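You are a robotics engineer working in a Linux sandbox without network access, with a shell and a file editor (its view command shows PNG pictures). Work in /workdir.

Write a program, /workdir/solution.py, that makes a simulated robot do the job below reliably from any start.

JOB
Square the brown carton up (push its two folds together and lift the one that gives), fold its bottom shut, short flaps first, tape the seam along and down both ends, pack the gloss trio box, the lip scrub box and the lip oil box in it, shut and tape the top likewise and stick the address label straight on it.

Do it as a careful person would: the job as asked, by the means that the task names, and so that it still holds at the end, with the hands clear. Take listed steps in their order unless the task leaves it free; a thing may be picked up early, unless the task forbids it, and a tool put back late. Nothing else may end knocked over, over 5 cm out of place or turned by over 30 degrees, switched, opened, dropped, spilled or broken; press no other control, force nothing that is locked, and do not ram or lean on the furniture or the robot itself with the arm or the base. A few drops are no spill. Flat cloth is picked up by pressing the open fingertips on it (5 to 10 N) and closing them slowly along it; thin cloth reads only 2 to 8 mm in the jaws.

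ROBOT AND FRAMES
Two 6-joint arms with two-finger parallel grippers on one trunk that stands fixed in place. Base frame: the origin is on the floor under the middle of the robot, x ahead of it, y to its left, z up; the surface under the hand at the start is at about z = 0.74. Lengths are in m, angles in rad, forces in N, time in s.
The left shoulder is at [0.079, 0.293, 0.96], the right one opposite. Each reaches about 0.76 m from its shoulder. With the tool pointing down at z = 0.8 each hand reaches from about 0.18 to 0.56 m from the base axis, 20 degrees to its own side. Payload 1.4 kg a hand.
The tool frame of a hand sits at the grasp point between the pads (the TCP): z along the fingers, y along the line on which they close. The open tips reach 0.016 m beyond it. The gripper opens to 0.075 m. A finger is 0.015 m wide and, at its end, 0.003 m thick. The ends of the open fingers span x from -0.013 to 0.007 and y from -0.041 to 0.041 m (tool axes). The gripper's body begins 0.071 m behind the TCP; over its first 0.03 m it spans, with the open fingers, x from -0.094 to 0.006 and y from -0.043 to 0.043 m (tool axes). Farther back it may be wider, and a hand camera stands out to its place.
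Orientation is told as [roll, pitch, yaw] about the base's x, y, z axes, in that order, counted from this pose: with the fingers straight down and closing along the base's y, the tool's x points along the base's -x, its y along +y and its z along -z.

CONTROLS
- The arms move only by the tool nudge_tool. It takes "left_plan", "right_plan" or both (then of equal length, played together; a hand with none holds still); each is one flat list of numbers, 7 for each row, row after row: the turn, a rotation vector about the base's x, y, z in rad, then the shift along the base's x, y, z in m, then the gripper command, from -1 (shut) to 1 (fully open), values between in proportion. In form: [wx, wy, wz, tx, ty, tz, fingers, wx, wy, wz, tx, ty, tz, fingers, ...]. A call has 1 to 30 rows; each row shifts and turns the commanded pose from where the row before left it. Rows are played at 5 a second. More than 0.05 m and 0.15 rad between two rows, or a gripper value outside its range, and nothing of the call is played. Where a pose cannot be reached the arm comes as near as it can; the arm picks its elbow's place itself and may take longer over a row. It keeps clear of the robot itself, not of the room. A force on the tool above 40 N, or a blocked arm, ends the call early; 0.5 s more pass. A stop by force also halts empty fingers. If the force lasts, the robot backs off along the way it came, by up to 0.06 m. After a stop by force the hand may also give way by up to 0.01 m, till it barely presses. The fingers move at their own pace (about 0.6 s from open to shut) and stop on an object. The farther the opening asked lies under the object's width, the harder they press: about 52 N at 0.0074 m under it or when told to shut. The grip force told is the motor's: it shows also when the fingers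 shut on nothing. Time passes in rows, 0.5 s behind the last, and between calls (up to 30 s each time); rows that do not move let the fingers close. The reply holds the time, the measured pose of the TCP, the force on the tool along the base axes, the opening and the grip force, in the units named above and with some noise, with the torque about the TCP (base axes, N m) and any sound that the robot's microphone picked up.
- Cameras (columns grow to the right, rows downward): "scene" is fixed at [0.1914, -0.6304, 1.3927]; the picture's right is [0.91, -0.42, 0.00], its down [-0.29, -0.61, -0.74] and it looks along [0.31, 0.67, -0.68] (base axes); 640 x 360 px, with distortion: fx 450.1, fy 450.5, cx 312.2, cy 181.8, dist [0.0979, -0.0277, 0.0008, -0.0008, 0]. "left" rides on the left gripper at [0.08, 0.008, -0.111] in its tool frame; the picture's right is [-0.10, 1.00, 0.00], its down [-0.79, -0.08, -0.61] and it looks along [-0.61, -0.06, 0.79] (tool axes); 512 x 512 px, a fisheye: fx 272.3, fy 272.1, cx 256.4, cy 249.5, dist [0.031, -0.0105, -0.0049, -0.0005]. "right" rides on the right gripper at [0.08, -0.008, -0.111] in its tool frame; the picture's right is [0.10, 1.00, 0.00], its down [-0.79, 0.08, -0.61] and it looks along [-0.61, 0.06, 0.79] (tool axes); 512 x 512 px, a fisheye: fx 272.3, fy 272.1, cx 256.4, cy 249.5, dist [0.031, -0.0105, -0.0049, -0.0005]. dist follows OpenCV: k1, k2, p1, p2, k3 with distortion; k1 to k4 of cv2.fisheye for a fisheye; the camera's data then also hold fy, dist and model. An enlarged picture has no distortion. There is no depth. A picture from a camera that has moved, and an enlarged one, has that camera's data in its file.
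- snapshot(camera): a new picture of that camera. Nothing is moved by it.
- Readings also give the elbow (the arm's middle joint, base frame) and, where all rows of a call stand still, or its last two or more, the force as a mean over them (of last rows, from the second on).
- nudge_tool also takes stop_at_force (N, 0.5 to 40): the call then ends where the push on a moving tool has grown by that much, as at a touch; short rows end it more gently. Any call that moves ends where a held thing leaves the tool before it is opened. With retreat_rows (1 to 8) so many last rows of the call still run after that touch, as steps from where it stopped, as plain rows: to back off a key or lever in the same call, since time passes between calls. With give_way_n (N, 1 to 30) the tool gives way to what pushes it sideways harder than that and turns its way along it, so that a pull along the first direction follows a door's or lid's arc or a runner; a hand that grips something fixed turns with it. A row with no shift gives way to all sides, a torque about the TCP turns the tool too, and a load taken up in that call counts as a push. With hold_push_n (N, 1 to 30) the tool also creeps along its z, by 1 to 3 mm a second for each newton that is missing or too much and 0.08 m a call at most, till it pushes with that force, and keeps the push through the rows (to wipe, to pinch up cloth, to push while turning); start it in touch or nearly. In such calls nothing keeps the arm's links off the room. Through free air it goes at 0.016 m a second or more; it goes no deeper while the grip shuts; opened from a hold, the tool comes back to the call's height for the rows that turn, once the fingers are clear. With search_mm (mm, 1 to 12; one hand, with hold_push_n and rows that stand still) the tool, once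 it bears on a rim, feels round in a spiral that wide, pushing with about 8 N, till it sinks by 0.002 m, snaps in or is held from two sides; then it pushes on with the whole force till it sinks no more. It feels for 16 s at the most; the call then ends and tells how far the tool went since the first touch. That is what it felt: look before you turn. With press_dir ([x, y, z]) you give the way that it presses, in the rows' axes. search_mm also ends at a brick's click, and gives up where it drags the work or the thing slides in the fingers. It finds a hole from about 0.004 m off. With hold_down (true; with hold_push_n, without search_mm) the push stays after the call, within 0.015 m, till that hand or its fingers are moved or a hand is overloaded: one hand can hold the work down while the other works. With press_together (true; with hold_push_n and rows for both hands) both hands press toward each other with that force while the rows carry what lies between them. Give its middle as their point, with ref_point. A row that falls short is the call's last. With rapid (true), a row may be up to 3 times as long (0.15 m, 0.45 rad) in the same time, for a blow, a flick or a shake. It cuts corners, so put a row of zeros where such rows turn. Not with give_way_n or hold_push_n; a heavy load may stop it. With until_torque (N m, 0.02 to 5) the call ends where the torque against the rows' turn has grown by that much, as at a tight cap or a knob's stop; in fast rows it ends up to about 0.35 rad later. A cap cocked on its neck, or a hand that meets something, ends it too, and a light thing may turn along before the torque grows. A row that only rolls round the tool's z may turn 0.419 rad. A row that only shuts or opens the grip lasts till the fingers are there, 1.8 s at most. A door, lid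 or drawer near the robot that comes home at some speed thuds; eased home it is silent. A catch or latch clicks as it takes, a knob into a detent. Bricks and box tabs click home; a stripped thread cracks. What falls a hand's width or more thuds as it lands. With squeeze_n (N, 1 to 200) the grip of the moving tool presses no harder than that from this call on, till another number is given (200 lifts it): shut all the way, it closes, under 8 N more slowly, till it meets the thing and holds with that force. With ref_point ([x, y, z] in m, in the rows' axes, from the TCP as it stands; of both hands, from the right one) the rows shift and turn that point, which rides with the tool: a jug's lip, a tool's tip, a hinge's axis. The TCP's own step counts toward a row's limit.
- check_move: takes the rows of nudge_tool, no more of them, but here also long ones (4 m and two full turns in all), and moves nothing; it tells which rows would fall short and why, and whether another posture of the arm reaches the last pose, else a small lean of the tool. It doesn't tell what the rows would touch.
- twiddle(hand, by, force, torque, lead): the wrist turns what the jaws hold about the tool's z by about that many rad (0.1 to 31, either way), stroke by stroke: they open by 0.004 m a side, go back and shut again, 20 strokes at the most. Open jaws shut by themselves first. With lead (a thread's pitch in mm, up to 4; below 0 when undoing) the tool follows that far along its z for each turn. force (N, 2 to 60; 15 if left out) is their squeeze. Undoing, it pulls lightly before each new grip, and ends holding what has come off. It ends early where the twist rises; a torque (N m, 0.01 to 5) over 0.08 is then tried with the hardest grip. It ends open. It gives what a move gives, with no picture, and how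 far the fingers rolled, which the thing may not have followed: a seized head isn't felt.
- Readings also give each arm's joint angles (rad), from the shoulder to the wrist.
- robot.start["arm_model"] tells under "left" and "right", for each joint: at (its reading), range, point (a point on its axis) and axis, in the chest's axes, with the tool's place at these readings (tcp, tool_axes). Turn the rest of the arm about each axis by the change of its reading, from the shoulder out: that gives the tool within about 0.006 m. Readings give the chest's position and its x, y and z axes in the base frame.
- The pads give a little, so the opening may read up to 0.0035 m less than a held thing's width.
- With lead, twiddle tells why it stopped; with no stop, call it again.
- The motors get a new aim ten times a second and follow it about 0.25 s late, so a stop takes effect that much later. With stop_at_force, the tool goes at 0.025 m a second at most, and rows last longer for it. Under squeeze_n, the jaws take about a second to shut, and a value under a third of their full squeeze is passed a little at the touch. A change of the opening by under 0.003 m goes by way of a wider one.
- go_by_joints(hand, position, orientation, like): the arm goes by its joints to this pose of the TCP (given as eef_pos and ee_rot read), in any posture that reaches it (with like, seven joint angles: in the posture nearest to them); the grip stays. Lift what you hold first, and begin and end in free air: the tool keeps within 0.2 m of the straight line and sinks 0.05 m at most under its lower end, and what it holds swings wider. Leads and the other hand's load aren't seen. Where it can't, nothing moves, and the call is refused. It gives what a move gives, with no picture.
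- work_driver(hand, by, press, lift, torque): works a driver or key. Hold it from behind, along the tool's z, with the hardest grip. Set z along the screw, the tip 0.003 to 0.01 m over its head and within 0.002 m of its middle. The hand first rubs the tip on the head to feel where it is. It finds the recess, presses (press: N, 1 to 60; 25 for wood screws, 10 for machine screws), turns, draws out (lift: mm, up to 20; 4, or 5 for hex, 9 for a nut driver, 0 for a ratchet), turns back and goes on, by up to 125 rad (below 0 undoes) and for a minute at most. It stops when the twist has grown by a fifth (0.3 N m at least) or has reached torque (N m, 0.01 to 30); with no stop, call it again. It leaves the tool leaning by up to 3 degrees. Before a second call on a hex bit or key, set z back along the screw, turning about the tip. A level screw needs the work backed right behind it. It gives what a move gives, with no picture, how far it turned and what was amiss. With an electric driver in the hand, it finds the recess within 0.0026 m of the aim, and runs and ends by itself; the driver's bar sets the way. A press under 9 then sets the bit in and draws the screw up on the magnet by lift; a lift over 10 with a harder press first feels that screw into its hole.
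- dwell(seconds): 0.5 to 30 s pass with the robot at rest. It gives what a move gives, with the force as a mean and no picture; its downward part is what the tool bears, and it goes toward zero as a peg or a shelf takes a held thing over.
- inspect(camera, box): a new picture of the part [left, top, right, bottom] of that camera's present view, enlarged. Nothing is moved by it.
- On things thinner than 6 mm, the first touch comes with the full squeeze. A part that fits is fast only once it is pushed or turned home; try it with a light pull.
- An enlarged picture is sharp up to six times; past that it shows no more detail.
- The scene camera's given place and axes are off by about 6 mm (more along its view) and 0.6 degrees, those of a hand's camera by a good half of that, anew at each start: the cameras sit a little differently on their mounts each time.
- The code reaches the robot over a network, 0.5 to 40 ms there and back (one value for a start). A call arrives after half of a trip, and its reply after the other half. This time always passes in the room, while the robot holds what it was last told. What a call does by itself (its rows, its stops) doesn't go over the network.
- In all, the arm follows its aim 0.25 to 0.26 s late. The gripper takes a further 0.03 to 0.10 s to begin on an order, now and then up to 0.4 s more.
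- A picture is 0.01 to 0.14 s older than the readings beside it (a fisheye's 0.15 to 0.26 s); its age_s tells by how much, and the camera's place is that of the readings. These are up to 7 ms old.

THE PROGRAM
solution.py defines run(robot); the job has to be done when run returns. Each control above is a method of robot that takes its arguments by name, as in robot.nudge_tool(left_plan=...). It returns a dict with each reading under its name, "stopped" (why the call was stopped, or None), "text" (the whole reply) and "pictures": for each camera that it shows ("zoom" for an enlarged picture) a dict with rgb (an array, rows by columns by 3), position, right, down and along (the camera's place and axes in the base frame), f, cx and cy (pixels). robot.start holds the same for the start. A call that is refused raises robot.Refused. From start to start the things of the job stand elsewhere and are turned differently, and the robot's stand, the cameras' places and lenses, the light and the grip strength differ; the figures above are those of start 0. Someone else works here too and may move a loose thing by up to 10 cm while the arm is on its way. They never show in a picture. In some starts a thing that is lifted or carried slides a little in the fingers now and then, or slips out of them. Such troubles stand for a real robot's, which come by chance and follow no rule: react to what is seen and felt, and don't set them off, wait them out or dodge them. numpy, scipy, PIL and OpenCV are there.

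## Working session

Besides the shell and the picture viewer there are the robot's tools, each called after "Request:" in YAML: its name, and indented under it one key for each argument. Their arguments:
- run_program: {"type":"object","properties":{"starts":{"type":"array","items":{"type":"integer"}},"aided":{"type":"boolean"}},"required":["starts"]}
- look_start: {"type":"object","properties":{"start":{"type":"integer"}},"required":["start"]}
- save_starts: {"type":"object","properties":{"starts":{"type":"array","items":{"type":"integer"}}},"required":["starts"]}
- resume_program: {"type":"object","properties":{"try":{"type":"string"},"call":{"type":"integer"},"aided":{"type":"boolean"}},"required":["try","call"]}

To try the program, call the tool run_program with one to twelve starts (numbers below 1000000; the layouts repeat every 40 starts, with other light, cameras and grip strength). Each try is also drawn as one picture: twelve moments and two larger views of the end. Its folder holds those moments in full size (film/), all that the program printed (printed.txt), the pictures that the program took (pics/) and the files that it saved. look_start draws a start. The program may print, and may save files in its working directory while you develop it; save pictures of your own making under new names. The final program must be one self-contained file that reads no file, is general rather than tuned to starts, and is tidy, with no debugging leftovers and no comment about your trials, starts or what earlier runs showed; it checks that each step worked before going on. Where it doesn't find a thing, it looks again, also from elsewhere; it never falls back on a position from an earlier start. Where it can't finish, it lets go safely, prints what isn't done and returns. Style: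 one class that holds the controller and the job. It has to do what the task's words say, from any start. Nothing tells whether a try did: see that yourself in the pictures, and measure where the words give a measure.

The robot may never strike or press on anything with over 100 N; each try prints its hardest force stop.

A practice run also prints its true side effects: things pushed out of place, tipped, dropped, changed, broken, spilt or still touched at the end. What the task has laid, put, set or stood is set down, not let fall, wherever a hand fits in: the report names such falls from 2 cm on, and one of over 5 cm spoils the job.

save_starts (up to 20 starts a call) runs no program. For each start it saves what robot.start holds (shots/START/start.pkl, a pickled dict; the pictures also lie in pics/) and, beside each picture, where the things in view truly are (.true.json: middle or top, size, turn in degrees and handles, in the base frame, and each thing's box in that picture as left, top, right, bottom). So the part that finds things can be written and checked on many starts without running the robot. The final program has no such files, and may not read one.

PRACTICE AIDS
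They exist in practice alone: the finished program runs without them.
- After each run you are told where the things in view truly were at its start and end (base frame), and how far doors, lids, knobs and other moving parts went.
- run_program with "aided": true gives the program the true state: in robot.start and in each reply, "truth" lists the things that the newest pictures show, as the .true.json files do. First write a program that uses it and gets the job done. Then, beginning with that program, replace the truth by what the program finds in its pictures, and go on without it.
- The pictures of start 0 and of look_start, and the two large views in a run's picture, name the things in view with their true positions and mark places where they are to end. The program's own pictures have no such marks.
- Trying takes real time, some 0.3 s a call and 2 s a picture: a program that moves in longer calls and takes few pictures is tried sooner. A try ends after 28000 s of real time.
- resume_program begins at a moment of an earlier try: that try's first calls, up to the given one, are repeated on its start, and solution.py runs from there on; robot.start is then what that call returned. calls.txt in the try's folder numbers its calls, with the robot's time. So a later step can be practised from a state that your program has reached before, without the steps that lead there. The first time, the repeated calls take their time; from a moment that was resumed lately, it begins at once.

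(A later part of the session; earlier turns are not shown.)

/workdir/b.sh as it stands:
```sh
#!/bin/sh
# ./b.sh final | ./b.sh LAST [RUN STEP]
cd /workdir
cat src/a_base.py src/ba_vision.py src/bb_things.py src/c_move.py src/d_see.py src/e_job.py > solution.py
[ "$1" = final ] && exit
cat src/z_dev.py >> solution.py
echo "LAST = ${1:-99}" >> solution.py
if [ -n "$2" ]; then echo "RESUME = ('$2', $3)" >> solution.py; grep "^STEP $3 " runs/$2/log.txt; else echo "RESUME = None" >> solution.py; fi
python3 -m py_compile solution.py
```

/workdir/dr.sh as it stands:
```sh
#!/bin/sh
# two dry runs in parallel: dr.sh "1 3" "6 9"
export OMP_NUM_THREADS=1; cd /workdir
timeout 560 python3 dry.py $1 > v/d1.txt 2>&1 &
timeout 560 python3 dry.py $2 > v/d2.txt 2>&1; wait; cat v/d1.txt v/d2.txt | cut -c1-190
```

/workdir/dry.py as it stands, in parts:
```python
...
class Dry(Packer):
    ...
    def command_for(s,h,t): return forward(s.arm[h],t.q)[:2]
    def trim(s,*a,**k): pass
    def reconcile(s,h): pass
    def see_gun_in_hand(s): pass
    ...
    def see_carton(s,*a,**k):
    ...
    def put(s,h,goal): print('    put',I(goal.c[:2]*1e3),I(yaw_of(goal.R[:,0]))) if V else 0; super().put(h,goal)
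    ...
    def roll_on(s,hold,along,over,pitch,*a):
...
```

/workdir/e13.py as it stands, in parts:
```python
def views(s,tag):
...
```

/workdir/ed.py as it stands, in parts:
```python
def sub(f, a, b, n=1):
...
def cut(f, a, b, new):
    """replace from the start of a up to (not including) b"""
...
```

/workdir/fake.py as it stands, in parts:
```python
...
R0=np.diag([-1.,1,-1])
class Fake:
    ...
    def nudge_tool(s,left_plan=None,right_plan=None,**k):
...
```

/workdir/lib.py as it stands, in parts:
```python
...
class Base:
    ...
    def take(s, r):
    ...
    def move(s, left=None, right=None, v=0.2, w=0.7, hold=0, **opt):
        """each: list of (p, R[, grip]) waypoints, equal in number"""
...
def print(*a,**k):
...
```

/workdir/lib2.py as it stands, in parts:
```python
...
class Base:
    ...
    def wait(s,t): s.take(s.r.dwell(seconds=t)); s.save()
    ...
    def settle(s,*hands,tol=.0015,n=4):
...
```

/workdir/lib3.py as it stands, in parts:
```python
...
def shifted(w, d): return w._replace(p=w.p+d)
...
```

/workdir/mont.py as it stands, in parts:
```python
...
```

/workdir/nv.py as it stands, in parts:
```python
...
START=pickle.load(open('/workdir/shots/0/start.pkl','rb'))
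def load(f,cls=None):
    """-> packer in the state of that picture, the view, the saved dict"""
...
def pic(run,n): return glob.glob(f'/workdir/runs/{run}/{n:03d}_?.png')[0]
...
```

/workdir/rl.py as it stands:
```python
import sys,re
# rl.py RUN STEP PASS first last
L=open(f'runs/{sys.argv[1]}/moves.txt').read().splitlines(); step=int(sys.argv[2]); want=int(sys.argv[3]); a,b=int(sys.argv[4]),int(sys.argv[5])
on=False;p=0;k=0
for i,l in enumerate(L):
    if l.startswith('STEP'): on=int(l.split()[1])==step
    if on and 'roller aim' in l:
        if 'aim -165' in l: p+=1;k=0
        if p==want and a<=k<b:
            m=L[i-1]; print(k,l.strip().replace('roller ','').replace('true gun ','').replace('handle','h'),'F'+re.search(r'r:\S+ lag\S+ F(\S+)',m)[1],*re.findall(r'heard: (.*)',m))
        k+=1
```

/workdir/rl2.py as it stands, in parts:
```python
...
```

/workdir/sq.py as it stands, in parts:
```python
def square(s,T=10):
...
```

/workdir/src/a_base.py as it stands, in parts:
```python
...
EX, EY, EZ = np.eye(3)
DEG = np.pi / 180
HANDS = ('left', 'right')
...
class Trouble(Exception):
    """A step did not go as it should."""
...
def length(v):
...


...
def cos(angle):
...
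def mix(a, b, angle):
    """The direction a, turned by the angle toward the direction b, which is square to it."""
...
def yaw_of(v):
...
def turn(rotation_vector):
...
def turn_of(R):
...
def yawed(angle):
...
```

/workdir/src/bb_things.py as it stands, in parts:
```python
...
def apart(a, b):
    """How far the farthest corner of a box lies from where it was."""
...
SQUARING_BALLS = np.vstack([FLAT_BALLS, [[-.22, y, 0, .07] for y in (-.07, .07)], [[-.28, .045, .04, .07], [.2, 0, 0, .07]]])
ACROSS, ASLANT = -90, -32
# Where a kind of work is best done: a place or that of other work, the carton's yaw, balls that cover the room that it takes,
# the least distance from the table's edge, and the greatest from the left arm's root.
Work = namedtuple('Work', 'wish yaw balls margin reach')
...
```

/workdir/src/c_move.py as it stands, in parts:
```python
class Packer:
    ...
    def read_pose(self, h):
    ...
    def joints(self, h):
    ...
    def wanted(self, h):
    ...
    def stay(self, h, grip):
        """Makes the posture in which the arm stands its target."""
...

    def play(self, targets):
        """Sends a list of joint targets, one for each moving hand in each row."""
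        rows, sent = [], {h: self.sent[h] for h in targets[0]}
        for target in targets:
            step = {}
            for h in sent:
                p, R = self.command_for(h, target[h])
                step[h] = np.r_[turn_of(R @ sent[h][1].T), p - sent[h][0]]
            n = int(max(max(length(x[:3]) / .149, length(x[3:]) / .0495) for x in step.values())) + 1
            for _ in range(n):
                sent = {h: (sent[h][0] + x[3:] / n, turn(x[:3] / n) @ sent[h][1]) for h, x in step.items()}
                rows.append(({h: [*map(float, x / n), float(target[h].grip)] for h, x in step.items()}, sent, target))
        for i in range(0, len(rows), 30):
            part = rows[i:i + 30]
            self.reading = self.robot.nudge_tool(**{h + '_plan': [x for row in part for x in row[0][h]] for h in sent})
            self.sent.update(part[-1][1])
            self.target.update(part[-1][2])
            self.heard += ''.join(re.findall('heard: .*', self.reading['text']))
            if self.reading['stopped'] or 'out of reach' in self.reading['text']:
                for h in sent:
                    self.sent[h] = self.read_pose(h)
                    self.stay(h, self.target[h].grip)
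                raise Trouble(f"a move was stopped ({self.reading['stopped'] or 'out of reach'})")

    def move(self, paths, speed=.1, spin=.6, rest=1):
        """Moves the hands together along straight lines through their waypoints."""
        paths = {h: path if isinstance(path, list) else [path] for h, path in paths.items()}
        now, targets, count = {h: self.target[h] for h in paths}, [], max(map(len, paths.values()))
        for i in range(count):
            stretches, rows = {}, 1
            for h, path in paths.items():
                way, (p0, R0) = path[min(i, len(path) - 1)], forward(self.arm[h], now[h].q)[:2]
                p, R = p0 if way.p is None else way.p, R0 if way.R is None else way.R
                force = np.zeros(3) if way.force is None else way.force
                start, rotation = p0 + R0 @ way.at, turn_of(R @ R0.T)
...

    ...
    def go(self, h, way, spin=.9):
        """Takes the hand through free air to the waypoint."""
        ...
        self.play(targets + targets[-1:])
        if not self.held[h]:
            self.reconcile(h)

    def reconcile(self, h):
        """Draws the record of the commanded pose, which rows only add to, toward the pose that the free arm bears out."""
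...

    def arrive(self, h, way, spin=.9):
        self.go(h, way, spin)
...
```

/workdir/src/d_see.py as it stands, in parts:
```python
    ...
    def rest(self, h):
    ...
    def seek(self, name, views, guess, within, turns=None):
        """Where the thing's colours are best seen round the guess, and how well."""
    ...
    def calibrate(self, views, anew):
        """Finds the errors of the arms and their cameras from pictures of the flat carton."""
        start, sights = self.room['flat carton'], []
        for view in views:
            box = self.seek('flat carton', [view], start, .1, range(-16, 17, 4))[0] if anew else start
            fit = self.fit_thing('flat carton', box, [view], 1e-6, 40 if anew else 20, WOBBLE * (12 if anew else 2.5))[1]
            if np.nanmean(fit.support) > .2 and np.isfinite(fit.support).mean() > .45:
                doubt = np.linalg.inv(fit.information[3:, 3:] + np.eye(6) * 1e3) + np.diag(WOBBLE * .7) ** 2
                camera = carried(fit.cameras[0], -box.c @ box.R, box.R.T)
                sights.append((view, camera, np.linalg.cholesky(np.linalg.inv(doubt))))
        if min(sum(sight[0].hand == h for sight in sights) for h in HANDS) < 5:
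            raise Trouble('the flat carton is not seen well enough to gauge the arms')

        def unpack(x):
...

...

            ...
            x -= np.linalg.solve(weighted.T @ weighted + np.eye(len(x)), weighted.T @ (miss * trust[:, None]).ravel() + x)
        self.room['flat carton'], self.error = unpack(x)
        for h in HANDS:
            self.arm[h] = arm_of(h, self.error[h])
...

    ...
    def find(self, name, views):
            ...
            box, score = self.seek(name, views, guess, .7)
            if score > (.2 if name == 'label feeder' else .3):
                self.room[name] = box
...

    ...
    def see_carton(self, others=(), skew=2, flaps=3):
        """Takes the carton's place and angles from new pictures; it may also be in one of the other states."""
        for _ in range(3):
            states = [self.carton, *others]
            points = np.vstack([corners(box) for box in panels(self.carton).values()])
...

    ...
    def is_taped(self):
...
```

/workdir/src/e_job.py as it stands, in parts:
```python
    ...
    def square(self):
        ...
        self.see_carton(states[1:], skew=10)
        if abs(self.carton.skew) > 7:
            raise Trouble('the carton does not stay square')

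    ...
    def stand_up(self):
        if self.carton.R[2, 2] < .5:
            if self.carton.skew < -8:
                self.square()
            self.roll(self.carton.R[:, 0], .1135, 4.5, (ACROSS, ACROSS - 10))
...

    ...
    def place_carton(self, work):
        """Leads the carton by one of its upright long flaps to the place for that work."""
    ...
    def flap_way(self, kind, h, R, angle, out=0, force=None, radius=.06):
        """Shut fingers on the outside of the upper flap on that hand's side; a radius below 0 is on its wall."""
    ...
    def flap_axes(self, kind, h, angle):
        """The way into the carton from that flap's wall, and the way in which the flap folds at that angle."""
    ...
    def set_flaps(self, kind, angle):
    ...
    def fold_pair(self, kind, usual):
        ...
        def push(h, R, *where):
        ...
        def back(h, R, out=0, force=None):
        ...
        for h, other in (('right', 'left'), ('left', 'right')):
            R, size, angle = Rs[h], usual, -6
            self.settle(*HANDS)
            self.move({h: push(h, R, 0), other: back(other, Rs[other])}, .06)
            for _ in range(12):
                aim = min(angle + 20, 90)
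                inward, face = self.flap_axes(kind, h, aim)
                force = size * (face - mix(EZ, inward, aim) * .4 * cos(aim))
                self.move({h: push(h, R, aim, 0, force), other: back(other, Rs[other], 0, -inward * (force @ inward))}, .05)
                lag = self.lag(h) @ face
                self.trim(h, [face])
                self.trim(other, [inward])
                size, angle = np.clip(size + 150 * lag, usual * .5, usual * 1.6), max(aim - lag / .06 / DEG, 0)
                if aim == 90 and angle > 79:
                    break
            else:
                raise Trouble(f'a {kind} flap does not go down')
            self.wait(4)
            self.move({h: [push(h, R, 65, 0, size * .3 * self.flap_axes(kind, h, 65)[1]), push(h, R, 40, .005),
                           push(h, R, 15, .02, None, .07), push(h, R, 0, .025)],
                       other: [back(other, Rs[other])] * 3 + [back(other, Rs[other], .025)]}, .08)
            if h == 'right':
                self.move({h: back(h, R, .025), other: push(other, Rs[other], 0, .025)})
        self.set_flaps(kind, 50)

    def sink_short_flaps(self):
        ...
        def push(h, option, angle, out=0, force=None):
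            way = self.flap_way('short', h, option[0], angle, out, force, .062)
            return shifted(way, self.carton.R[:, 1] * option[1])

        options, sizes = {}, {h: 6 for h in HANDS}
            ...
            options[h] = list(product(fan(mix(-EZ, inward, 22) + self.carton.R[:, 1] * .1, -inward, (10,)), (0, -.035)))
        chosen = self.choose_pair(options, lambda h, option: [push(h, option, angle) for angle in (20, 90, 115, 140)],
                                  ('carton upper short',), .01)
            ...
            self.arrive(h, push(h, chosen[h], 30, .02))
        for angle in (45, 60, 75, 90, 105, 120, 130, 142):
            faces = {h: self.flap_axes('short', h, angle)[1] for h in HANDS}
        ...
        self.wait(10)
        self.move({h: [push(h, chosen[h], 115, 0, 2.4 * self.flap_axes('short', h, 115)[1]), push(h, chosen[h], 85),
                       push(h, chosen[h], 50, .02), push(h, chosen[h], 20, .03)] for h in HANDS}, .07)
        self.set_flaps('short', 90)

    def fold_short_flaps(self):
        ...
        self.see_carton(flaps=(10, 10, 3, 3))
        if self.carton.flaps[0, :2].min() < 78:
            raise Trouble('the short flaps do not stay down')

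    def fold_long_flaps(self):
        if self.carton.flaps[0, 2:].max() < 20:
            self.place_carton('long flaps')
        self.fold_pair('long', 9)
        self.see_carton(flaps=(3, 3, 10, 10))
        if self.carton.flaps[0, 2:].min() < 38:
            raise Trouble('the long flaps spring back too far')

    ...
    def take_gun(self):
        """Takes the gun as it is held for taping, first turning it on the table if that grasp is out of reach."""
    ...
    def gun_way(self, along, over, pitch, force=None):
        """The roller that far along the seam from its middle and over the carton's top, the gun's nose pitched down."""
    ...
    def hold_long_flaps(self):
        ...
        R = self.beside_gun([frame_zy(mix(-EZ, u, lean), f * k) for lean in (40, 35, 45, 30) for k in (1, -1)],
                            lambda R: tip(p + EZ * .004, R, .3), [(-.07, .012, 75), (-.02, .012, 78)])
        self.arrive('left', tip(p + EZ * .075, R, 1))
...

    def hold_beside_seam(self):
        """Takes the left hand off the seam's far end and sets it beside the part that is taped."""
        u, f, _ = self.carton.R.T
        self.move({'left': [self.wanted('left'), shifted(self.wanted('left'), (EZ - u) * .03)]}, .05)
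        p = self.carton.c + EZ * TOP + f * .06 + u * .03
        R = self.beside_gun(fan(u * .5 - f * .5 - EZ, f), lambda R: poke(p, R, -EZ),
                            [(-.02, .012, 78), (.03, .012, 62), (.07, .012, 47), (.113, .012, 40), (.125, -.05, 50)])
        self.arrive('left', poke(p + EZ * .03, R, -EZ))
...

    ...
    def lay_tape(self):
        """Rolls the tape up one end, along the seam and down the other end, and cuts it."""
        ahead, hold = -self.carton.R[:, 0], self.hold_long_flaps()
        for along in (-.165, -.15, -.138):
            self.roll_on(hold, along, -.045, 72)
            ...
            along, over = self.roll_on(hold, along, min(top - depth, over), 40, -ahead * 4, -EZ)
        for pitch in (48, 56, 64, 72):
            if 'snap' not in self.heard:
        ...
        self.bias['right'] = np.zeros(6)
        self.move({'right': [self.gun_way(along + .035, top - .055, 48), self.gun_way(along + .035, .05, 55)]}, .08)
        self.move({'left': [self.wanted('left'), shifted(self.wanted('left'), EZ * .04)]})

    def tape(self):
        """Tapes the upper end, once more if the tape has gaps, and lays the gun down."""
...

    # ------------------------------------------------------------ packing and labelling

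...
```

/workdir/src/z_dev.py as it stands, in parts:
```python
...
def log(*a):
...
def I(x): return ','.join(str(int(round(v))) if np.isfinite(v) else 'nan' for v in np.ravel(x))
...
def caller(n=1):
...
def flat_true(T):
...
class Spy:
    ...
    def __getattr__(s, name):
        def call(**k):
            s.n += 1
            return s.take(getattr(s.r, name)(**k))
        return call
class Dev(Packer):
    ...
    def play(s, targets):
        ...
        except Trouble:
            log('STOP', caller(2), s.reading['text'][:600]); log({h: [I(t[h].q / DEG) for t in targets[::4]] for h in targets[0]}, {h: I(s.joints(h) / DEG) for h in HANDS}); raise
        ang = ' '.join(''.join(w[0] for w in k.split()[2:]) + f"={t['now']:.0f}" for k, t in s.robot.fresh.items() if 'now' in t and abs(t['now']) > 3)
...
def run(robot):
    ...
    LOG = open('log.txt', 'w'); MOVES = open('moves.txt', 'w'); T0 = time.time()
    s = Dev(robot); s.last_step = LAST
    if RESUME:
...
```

```bash
cd /workdir; grep -h "^cal" runs/053_start*/log.txt runs/052_start*/log.txt | cut -c1-130 | head -40; grep -h "find flat" runs/05[0-3]_start*/log.txt | awk '{print $4,$5,$6}' | tr '\n' ';'
```

```text
cal 16 1,2,2,3,2,1,1,4,2,2,6,2,3,1,1,3 frame -5,-5,0 -0.1
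cal 24 2,2,2,1,1,1,1,1,2,2,1,1,1,1,2,2,3,2,2,3,1,1,2 frame -6,-5,0 0.0
cal 16 2,2,2,2,1,1,1,2,2,3,2,1,2,1,3,2 frame -3,-5,0 -0.5
cal 24 2,2,2,2,1,2,2,1,2,2,2,1,1,1,2,2,2,2,1,2,1,2,2 frame -4,-4,0 -0.4
cal 16 2,1,1,1,2,1,2,1,4,3,2,4,1,3,1,1 frame -1,0,0 -0.2
cal 24 2,2,1,2,2,1,1,1,1,2,1,2,1,1,1,3,2,2,3,1,2,2,1 frame -2,0,0 -0.1
cal 16 3,2,1,2,1,3,2,2,4,2,2,2,3,4,2,4 frame -2,-1,0 -0.1
cal 24 2,2,2,1,2,1,1,1,3,2,2,2,1,2,2,2,1,2,2,2,2,4,3,2 frame -3,-1,0 0.1
cal 16 1,3,2,2,2,2,1,1,2,2,2,2,1 frame -13,7,0 0.7
cal 24 2,2,1,2,2,2,1,1,2,3,2,2,1,2,2,1,1,1,1,2,2,2,1 frame -13,7,0 0.7
cal 16 2,2,1,3,2,2,2,2,3,2,2,2,2,3,2,4 frame 0,1,0 0.5
cal 24 2,3,1,2,2,1,1,1,2,1,1,1,3,2,1,2,2,2,1,2,3,2,3 frame 1,2,0 0.5
cal 16 2,4,1,2,7,2,1,3,2,1,1,3,2,3,1 frame 3,2,0 0.1
cal 24 2,1,1,1,1,1,2,2,2,6,1,1,2,2,0,1,3,2,4,3,1 frame 2,2,0 0.0
cal 16 3,3,1,2,10,1,1,2,2,2,3,2,3,1,2,5 frame 2,-11,0 -1.2
cal 24 2,2,1,1,2,2,2,4,4,1,1,8,1,1,1,2,2,2,1,3,1,1,5 frame 0,-11,0 -1.1
cal 16 1,1,1,1,1,1,3,1,1,2,2,1,3,1 frame -11,3,0 -0.1
cal 24 2,1,3,6,1,1,1,2,1,1,1,2,1,1,2,2,2,1,3,2,2,1 frame -11,2,0 -0.2
cal 16 1,3,1,3,1,2,4,2,2,2,2,2,2,2,2 frame -2,1,0 0.3
cal 24 2,2,1,1,2,1,2,2,4,1,3,3,1,2,3,1,2,1,2,2,3,2,2 frame -2,1,0 0.3
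cal 16 1,1,2,1,2,1,3,1,1,2,2,1,2,6 frame -2,-2,0 -0.3
cal 24 2,3,1,2,2,1,2,2,2,2,4,1,1,2,1,2,1,1,2,2,1,3,2 frame -3,-3,0 -0.2
cal 16 4,36,38,49,43,4,6,3,2,41,9 frame 34,33,0 87.9
cal 16 6,3,2,6,1,1,8,42,46,2,1,9 frame 56,86,0 91.4
cal 16 1,2,3,1,1,1,2,1,3,2,2,4,2,2 frame -3,2,0 0.3
cal 24 1,2,1,2,2,2,2,1,2,3,1,1,1,2,1,3,1,1,2,2,2,2,1 frame -3,2,0 0.3
cal 16 1,2,2,2,3,1,1,6,1,2,1,1 frame -13,5,0 0.4
cal 24 1,2,1,2,5,2,1,2,1,2,2,2,2,2,1,1,1,1,1,1,2,1 frame -14,6,0 0.7
cal 16 2,2,1,2,2,2,1,1,2,3,1,2,2,2,2 frame 0,2,0 0.4
cal 24 2,2,1,1,2,1,1,3,1,1,2,2,2,2,1,1,2,2,1,2,2,2,2 frame 1,2,0 0.4
cal 16 2,2,2,1,3,2,1,1,2,1,1,2,5,3,2,3 frame -7,1,0 -0.2
cal 24 1,1,1,2,3,2,3,2,2,2,2,3,1,1,1,1,1,1,2,3,2,2,2 frame -9,2,0 -0.2
cal 16 1,7,2,1,2,2,1,2,1,3,1,2,2 frame -3,-3,0 -0.5
cal 24 2,3,2,2,2,1,2,2,2,2,3,4,2,2,2,2,1,2,2,3,1,3,2 frame -3,-3,0 -0.4
cal 16 1,2,2,4,1,6,1,2,2,2,1,2,1,2,1 frame 6,-1,0 -0.4
cal 24 2,1,2,1,1,1,2,1,3,2,1,2,2,1,2,1,2,1,2,1,2,1 frame 4,-1,0 -0.2
0.65 -9,7 1.1;0.48 -4,26 0.9;0.65 -9,5 -0.9;0.47 16,-16 -3.7;0.68 -11,2 -0.1;0.43 37,15 2.7;0.52 -8,1 0.5;0.67 -17,7 -1.0;0.64 1,9 1.7;0.61 7,0 -1.4;0.68 0,1 1.1;0.48 18,-2 1.8;0.49 18,-23 -1.7;0.66 -6,2 1.9;0.58 -5,7 -2.5;0.58 -6,20 0.9;0.42 -9,-32 -5.3;0.62 -7,5 -1.1;0.64 -12,1 0.5;0.36 67,64 86.6;0.36 67,60 86.6;0.37 62,-12 4.0;
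```

```bash
cd /workdir; python3 rl2.py 053 20 0 | cut -c1-230 | sed -n '1,5p;10,15p;18,20p;25,28p'; python3 rl.py 053_start81 13 2 19 31 | cut -c1-130
```

```text
81 6 ............rr..rrrrrr....rrr..S 70,12,47 88,12,42 94,13,40 98,13,40 101,13,39 121,7,42 128,-13,43 127,-20,41 125,-23,39 125,-31,40 125,-48,40 127,-56,49
81 6 ...........rr.rrr.rrrr....rr.rS 71,13,47 93,12,43 98,13,40 103,13,40 108,13,39 125,-4,42 127,-18,41 125,-22,39 126,-33,40 124,-47,41 123,-55,48
81 13 ...rr......rrr.rrrrr......Sr.r 73,11,49 93,12,43 94,14,39 104,11,40 119,6,42 125,-8,42 127,-15,41 125,-21,40 126,-34,41 127,-47,41
81 13 ....r......rrrrrrrr.....S.rr.rS 74,11,48 94,10,44 97,11,40 107,11,41 120,5,42 126,-7,43 126,-20,42 125,-23,41 127,-35,41 125,-47,40 125,-44,49
81 13 ...rr.......rrrrrrrr...S..rr.rS 74,11,48 93,10,44 97,10,41 99,11,40 110,12,40 126,-3,43 126,-16,41 125,-21,41 125,-34,41 127,-46,41 124,-47,48
84 13 ...rr......rrr.rrrrr.r..rr..rS 72,10,48 93,10,43 95,12,39 103,12,39 123,1,43 125,-22,41 126,-25,41 126,-34,40 127,-51,41 125,-49,48
87 6 ...........rr.rrrrrrrr...r.r..rS 67,12,47 88,11,42 92,11,40 95,13,39 105,12,40 110,13,39 129,-12,43 126,-19,40 125,-22,40 126,-37,41 127,-48,41 127,-51,49
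87 6 ...........rr.rrrrrrrr.r..rr.rS 67,12,47 88,12,42 95,11,41 97,12,40 105,12,40 124,3,43 127,-18,42 126,-23,41 127,-35,41 126,-45,41 126,-50,48
87 6 ...........rr.rrrrrrrr.r...r..rS 69,12,47 87,12,42 92,13,40 98,12,40 104,13,40 120,8,42 126,-13,43 126,-21,41 129,-24,41 126,-37,41 127,-48,41 126,-50,48
87 13 ...r........S.rrrrrr....S.r..rS 73,12,48 91,13,43 94,13,39 103,12,40 117,7,42 126,-10,43 125,-21,41 123,-21,40 126,-33,41 125,-47,41 125,-45,49
87 13 ...r.......rr.rrrrrr....r.r..rS 76,12,49 93,12,43 94,12,40 105,10,41 120,4,43 127,-9,43 125,-21,41 127,-25,41 127,-34,41 128,-50,42 129,-47,50
88 6 ...........r.rrrrrrrrr..r..rr.rS 70,13,46 89,13,40 96,12,39 100,13,38 106,12,38 120,8,39 129,-12,41 127,-18,39 127,-21,39 125,-35,39 127,-48,39 124,-51,46
88 13 ...r.......rrrrrrrrrrr.r..rr.r.S 71,10,47 88,12,41 93,13,38 98,12,38 105,13,38 126,0,41 125,-17,39 126,-24,39 127,-37,39 126,-47,39 126,-47,47 128,-47,55
90 6 ...........r.rrrrrrrrr.r....r.rS 68,13,46 87,12,41 95,12,39 97,12,39 105,12,39 110,13,39 129,-12,42 127,-17,40 127,-23,39 126,-33,40 126,-47,40 125,-53,47
91 13 ............rr.rrrrrrr...rr..rS 71,11,47 89,11,41 95,11,39 101,11,39 107,12,39 127,-8,42 126,-22,40 125,-26,39 128,-39,40 128,-51,40 125,-51,48
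91 13 ...........rr..rrrrrrr...r..rS 72,12,47 93,12,41 99,12,39 102,12,39 125,-2,42 125,-22,40 124,-24,39 127,-36,40 126,-49,40 125,-52,48
91 13 ...........rr.rrrrrrrr....r..rS 70,11,47 87,12,41 94,12,39 98,12,39 104,12,39 127,-4,43 126,-22,40 127,-25,40 127,-36,40 126,-49,40 127,-50,48
94 6 ...........r.r..r.rrrrr.....r.r.S 69,12,46 84,13,41 93,12,39 96,12,39 102,13,38 113,10,39 130,-25,42 125,-38,39 127,-39,39 126,-40,39 126,-47,40 126,-57,47 128,-55,56
19 aim 57,12,54 at 61,3 side 9 | c 97,-15,209 h 165,-18,275 carton 0,3,-5 0,0,-1 F0,-1,2
20 aim 77,12,47 at 78,3 side 8 | c 132,-13,203 h 208,-16,261 carton 0,3,-5 0,0,-1 F1,0,2
21 aim 97,12,42 at 97,3 side 5 | c 162,-12,197 h 242,-15,249 carton 0,3,-5 0,0,-1 F0,-4,-1
22 aim 103,3,40 at 102,2 side 3 | c 173,-12,193 h 257,-16,240 carton 0,3,-5 0,0,-1 F1,-1,2
23 aim 109,3,40 at 111,3 side 0 | c 180,-10,195 h 262,-15,244 carton 0,3,-5 0,0,-1 F1,-5,-2
24 aim 115,3,40 at 124,-5 side 0 | c 191,-10,190 h 272,-16,240 carton 0,3,-5 0,0,-1 F-1,-4,-2 snap, rip
25 aim 121,3,40 at 130,-16 side 6 | c 196,-12,179 h 276,-17,229 carton 0,3,-5 0,0,-1 F-1,-4,-4
26 aim 130,-21,40 at 124,-27 side 8 | c 198,-13,165 h 279,-14,214 carton 0,3,-5 0,0,-1 F-3,2,-1 rip
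27 aim 124,-33,40 at 123,-31 side 1 | c 199,-10,161 h 281,-13,209 carton 0,3,-5 0,0,-1 F-6,3,0 rip
28 aim 123,-45,40 at 123,-43 side 1 | c 200,-10,149 h 281,-14,197 carton 0,3,-5 0,0,-1 F-7,3,0
29 aim 123,-57,40 at 123,-56 side -1 | c 200,-7,136 h 282,-11,183 carton 0,3,-5 0,0,-1 F-7,3,0 rip
30 aim 123,-57,48 at 123,-52 side -4 | c 181,-7,148 h 256,-11,207 carton 0,3,-5 0,0,-1 F-6,8,-6 snap
```

```bash
cd /workdir; cat > p1.py <<'E'
from ed import *
# ---- play
cut('m','    def play(self, targets):','    def move(self, paths', '''    def rows_for(self, targets):
        """Up to a call's rows for the targets: each hand's numbers, the poses that they command, and the target's index."""
        rows, sent = [], {h: self.sent[h] for h in targets[0]}
        for i, target in enumerate(targets[:30]):
            step = {}
            for h in sent:
                p, R = self.command_for(h, target[h])
                step[h] = np.r_[turn_of(R @ sent[h][1].T), p - sent[h][0]]
            n = int(max(max(length(x[:3]) / .149, length(x[3:]) / .0495) for x in step.values())) + 1
            if len(rows) + n > 30:
                break
            for _ in range(n):
                sent = {h: (sent[h][0] + x[3:] / n, turn(x[:3] / n) @ sent[h][1]) for h, x in step.items()}
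                rows.append(({h: [*map(float, x / n), float(target[h].grip)] for h, x in step.items()}, sent, i))
        return rows

    def play(self, targets):
        """Sends a list of joint targets, one for each moving hand in each row, and goes on past a few that fall short."""
        patience = 8
        while targets:
            rows = self.rows_for(targets)
            self.reading = self.robot.nudge_tool(**{h + '_plan': [x for row in rows for x in row[0][h]] for h in targets[0]})
            self.heard += ''.join(re.findall('heard: .*', self.reading['text']))
            short = dict(re.findall(r'(left|right) hand out of reach.*?row (\\d+)', self.reading['text']))
            _, sent, i = rows[min(map(int, short.values()), default=len(rows)) - 1]
            self.sent.update(sent)
            self.target.update(targets[i])
            if self.reading['stopped']:
                for h in sent:
                    self.sent[h] = self.read_pose(h)
                    self.stay(h, self.target[h].grip)
                raise Trouble(f"a move was stopped ({self.reading['stopped']})")
            for h in short:
                self.reconcile(h, 1)
            targets, patience = targets[i + 1:], patience - len(short)
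            if patience < 0:
                raise Trouble('an arm cannot follow its way')

''')
sub('m','''        if not self.held[h]:
            self.reconcile(h)
''','''        self.reconcile(h, .1 if self.held[h] else .2)
''')
cut('m','    def reconcile(self, h):','    def arrive(', '''    def reconcile(self, h, share):
        """Draws the record of the commanded pose, which rows only add to, toward the pose that the arm bears out."""
        (p, R), (p0, R0) = self.command_for(h, self.target[h]._replace(q=self.joints(h))), self.sent[h]
        self.sent[h] = p0 + share * (p - p0), turn(share * turn_of(R @ R0.T)) @ R0

''')
# ---- calibration
sub('s','''        start, sights = self.room['flat carton'], []
''','''        start, sights = self.room['flat carton'], []
        if anew:
            guess = start._replace(R=self.table_top.R @ yawed(-90))
            boxes = [self.seek('flat carton', [view], guess, .13)[0] for view in views]
            start = min(boxes, key=lambda box: np.median([apart(box, other) for other in boxes]))
''')
sub('s','''        if min(sum(sight[0].hand == h for sight in sights) for h in HANDS) < 5:
            raise Trouble('the flat carton is not seen well enough to gauge the arms')
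''','''        if not sights:
            raise Trouble('the flat carton is not seen')
''')
sub('s','''        self.room['flat carton'], self.error = unpack(x)
''','''        if min(sum(sight[0].hand == h and off < 9 for sight, off in zip(sights, length(miss))) for h in HANDS) < 5:
            raise Trouble('the flat carton is not seen well enough to gauge the arms')
        self.room['flat carton'], self.error = unpack(x)
''')
sub('s',"if score > (.2 if name == 'label feeder' else .3):","if score > (.2 if name in ('label feeder', 'flat carton') else .3):")
# ---- squaring
sub('j',"if abs(self.carton.skew) > 7:","if abs(self.carton.skew) > 20:")
sub('j',"if self.carton.skew < -8:\n                self.square()","if self.carton.skew < -20:\n                self.square()")
# ---- flaps
cut('j',"            R, size, angle = Rs[h], usual, -6","            self.move({h: [push(h, R, 65",'''            R, size, angle = Rs[h], usual, -6
            self.settle(*HANDS)
            bias = dict(self.bias)
            self.move({h: push(h, R, 0), other: back(other, Rs[other])}, .06)
            for _ in range(9):
                aim = min(angle + 20, 90)
                inward, face = self.flap_axes(kind, h, aim)
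                force = size * (face - mix(EZ, inward, aim) * .45 * cos(aim))
                self.move({h: push(h, R, aim, 0, force), other: back(other, Rs[other], 0, -inward * (force @ inward))}, .05)
                lag = (self.lag(h) - inward * (self.lag(other) @ inward)) @ face
                size, angle = np.clip(size + 150 * lag, usual * .5, usual * 1.6), np.clip(aim - lag / .06 / DEG, 0, aim + 5)
                if aim == 90 and angle > 79:
                    break
                self.trim(h, [face])
                self.trim(other, [inward])
            self.wait(4)
            self.bias = bias
''')
sub('j','''            if h == 'right':
                self.move({h: back(h, R, .025), other''','''            if angle < 70:
                raise Trouble(f'a {kind} flap does not go down')
            if h == 'right':
                self.move({h: back(h, R, .025), other''')
sub('j','''            way = self.flap_way('short', h, option[0], angle, out, force, .062)
            return shifted(way, self.carton.R[:, 1] * option[1])
''','''            steeper = np.cross(self.flap_axes('short', h, 0)[0], -EZ) * np.interp(angle, (110, 160), (0, 13)) * DEG
            way = self.flap_way('short', h, turn(steeper) @ option[0], angle, out, force, .062)
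            return shifted(way, self.carton.R[:, 1] * option[1])
''')
sub('j',"for angle in (20, 90, 115, 140)]","for angle in (20, 90, 115, 140, 155)]")
sub('j',"for angle in (45, 60, 75, 90, 105, 120, 130, 142):","for angle in (45, 60, 75, 90, 105, 120, 135, 147, 158):")
sub('j','''        self.move({h: [push(h, chosen[h], 115, 0, 2.4 * self.flap_axes('short', h, 115)[1]), push(h, chosen[h], 85),
                       push(h, chosen[h], 50, .02), push(h, chosen[h], 20, .03)] for h in HANDS}, .07)
''','''        self.move({h: [push(h, chosen[h], angle, out, size * self.flap_axes('short', h, angle)[1]) for angle, out, size in
                       ((135, 0, 4), (112, 0, 2), (85, 0, 0), (50, .02, 0), (20, .03, 0))] for h in HANDS}, .07)
''')
sub('j',"if self.carton.flaps[0, :2].min() < 78:","if self.carton.flaps[0, :2].min() < 86:")
sub('j','''        if self.carton.flaps[0, 2:].max() < 20:
            self.place_carton('long flaps')
''','''        if self.carton.flaps[0, 2:].max() < 20:
            if self.carton.flaps[0, :2].min() < 86:
                self.fold_short_flaps()
            self.place_carton('long flaps')
''')
# ---- taping
sub('j',"self.move({'left': [self.wanted('left'), shifted(self.wanted('left'), (EZ - u) * .03)]}, .05)",
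 "self.move({'left': [shifted(self.wanted('left'), shift) for shift in (-u * .01, EZ * .03 - u * .045)]}, .05)")
cut('j',"        for along in (-.165, -.15, -.138):","        for pitch in (48, 56, 64, 72):",'''        depth, push = START
        for along in (-.165, -.15, -.138):
            self.roll_on(hold, along, -depth, 72)
        wall = self.roll_on(hold, -.1255, -depth, 72, ahead * push)[0]
        for over in np.linspace(-depth, -.003, 5)[1:]:
            self.roll_on(hold, wall, over, 72, ahead * (push if over < -.01 else 4), EZ * 1.2)
        self.roll_on(hold, wall, .01, 72, ahead, EZ * 2)
        self.roll_on(hold, wall + .004, .02, 72, None, EZ + ahead * .5)
        self.roll_on(hold, wall + .014, .018, 72)
        self.roll_on(hold, wall + .017, .012, 72, -EZ * 6)
        for along, pitch in ((-.1, 74), (-.085, 75), (-.065, 77), (-.045, 79), (-.025, 80)):
            self.roll_on(hold, along + wall + .1255, .012, pitch, -EZ * 7, ahead * 1.5)
        hold = self.hold_beside_seam()
        for along, pitch in ((0, 72), (.028, 63), (.05, 54), (.07, 47), (.09, 42)):
            along, top = self.roll_on(hold, along + wall + .1255, .012, pitch, -EZ * 7, ahead * 1.5)
        for aim in np.arange(along + .006, wall + .265, .006):
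            along, over = self.roll_on(hold, aim, top, 40, -EZ * np.interp(aim - wall, (.235, .26), (5, 7)), ahead * 1.5)
            if over < top - .009:
                break
        self.heard = ''
        for depth in (.024, .036, .048, .06):
            along, over = self.roll_on(hold, along, min(top - depth, over), 40, -ahead * 5, -EZ)
''')
cut('j',"        self.move({'right': [self.gun_way(along + .035","    def tape(self):",'''        self.move({'right': self.gun_way(along + .022, top - .058, 48)}, .06)
        self.move({'left': [self.wanted('left'), shifted(self.wanted('left'), EZ * .04)]})
        self.set_flaps('short', 90)
        self.rest('left')
        self.move({'right': [self.gun_way(along + .035, top - .045, 48), self.gun_way(along + .035, .05, 55)]}, .08)

''')
sub('j',"[(-.07, .012, 75), (-.02, .012, 78)]","[(-.07, .012, 76), (-.025, .012, 80)]")
sub('j',"[(-.02, .012, 78), (.03, .012, 62)","[(-.025, .012, 80), (.03, .012, 62)")
cut('j',"        for _ in range(3):\n            if self.carton.flaps[0, 2:].min() > 72","    # ------------------------------------------------------------ packing",'''        passes = 0
        while self.carton.flaps[0, 2:].min() < 72 or not self.is_taped():
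            if passes == 3:
                if self.carton.flaps[0, 2:].min() < 72:
                    raise Trouble('the tape does not hold the flaps')
                print('Not done: the tape has gaps.')
                break
            passes += 1
            self.rest('left')
            self.take_gun()
            self.go('right', self.gun_way(-.18, -.03, 72), .6)
            self.see_gun_in_hand()
            self.move({'right': self.gun_way(-.175, -.036, 72)}, .04)
            self.settle('right')
            self.lay_tape()
            self.put('right', self.held['right'].origin)
            self.see_carton(flaps=(.1, .1, 6, 6))
        self.set_flaps('long', 90)

''')
sub('t',"ACROSS, ASLANT = -90, -32\n","ACROSS, ASLANT = -90, -32\nSTART = .038, 7\n")
sub('z',"log('STOP', caller(2), s.reading['text'][:600]);","log('STOP', caller(2), s.reading['time_s'], s.reading['stopped']);")
sub('z','''            return s.take(getattr(s.r, name)(**k))
''','''            r = s.take(getattr(s.r, name)(**k))
            for m in re.findall('(left|right) hand out of reach.*?: (row.*)', r['text']): log('SHORT', s.n, caller(4).split('<', 1)[-1], *m)
            return r
''')
sub('z',"    s = Dev(robot);","    global START\n    k = int(re.findall(r'start(\\d+)', os.getcwd() + ' start0')[0]); START = [(.038, 7), (.048, 7), (.038, 4.5)][k % 3]; log('variant', os.getcwd(), START)\n    s = Dev(robot);")
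E
python3 p1.py; sed -i 's/def reconcile(s,h): pass/def reconcile(s,h,k): pass/' dry.py
cat > t33.py <<'E'
from nv import *
import nv
run=sys.argv[1]
L=[load(pic(run,n),Packer) for n in range(1,25)]; views=[x[1] for x in L]; s=L[-1][0]
t=flat_true(L[-1][2]['truth']); t0=time.time()
print(I(s.calibrate(views[8:],True)), time.time()-t0); b=s.room['flat carton']; print(I((b.c-t.c)*1e3),yaw_of(b.R[:,0])-yaw_of(t.R[:,0]), {h:I(s.error[h][:6]/DEG) for h in HANDS})
E
python3 t33.py 053_start97 2>&1 | grep -v Warn
```

```text
2,2,2,3,2,3,2,1,1,2,2,2,3,3,3,2 12.312557458877563
-10,-8,0 -0.8504268772441179 {'left': '0,1,-1,1,1,1', 'right': '0,1,0,3,2,-3'}
```

```bash
cd /workdir; ./dr.sh "1 16 9" "21 29 13"
```

```text
== layout 1
   spots {'squar': '41,-14', 'short': '39,-1', 'long ': '42,-7', 'packi': '39,0'}
   slide flat carton 532,-250 -53 -> 410,-140 ['-16,0/25/0', '16,0/25/0'] {}
Traceback (most recent call last):
  File "/workdir/dry.py", line 79, in <module>
    print('== layout',n); s=Dry(Fake(pickle.load(open(f'shots/{n}/start.pkl','rb')))); s.n=n; s.w=0; s.told=set(); s.work(); print('   sim',round(s.reading['time_s']),'calls',s.robot.n)
                                                                                                                   ~~~~~~^^
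  File "/workdir/dry.py", line 69, in work
    if not s.attempt(*x): return
           ~~~~~~~~~^^^^
  File "/workdir/dry.py", line 72, in attempt
    try: step()
         ~~~~^^
  File "ALL", line 1810, in tape
  File "ALL", line 1760, in lay_tape
ValueError: too many values to unpack (expected 2)
== layout 21
   spots {'squar': '41,-14', 'short': '39,-1', 'long ': '42,-8', 'packi': '39,0'}
   slide flat carton 477,-221 -126 -> 410,-140 ['-16,0/38/45', '16,0/10/0'] {}
Traceback (most recent call last):
  File "/workdir/dry.py", line 79, in <module>
    print('== layout',n); s=Dry(Fake(pickle.load(open(f'shots/{n}/start.pkl','rb')))); s.n=n; s.w=0; s.told=set(); s.work(); print('   sim',round(s.reading['time_s']),'calls',s.robot.n)
                                                                                                                   ~~~~~~^^
  File "/workdir/dry.py", line 69, in work
    if not s.attempt(*x): return
           ~~~~~~~~~^^^^
  File "/workdir/dry.py", line 72, in attempt
    try: step()
         ~~~~^^
  File "ALL", line 1810, in tape
  File "ALL", line 1760, in lay_tape
ValueError: too many values to unpack (expected 2)
```

```bash
cd /workdir; sed -i 's/\bSTART\b/FIRST_TOUCH/g' src/e_job.py src/bb_things.py src/z_dev.py; ./dr.sh "1 16 9" "21 29 13"
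```

```text
== layout 1
   spots {'squar': '41,-14', 'short': '39,-1', 'long ': '42,-7', 'packi': '39,0'}
   slide flat carton 532,-250 -53 -> 410,-140 ['-16,0/25/0', '16,0/25/0'] {}
   sim 1114 calls 452
== layout 16
   spots {'squar': '45,-14', 'short': '44,-1', 'long ': '47,-4', 'packi': '43,6'}
   slide flat carton 515,-211 -114 -> 450,-140 ['-16,0/38/0', '16,0/10/0'] {}
      roll 0.43 5 (40, 1, 15) (33, -1, 45)
   sim 1137 calls 460
== layout 9
      choose shift_box:1351 -0.44 [l -0.44 m-9 j3@0 {}]
  TROUBLE make room the left hand finds no room for its work ['make_room:1404', 'park:1358', 'shift_box:1351', 'choose:34', 'choose:854']
   sim 57 calls 25
== layout 21
   spots {'squar': '41,-14', 'short': '39,-1', 'long ': '42,-8', 'packi': '39,0'}
   slide flat carton 477,-221 -126 -> 410,-140 ['-16,0/38/45', '16,0/10/0'] {}
   slide gloss trio box 665,297 100 -> 576,287 ['0,-1/25/90'] {}
   sim 1151 calls 461
== layout 29
   spots {'squar': '40,-19', 'short': '39,-1', 'long ': '42,-4', 'packi': '39,0'}
   slide flat carton 513,-220 -93 -> 400,-190 ['-16,0/25/45', '16,0/10/0'] {'leaflet': 5}
      roll 0.3 5 (33, -1, 25) (33, -1, 55)
   sim 1088 calls 438
== layout 13
   spots {'squar': '29,-13', 'short': '39,-4', 'long ': '42,-8', 'packi': '38,-1'}
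   slide flat carton 301,-153 -121 -> 290,-130 ['-16,0/10/0', '16,0/-12/90'] {}
      roll 0.14 12 (40, 1, 65) (33, 1, 55)
      ! roll:1518 left {'label feeder': -25} j 4 5
      roll -0.09 18 (33, -1, 25) (33, -1, 65)
   sim 1115 calls 450
```

```bash
cd /workdir; ./b.sh 99
```

```text
(no output)
```

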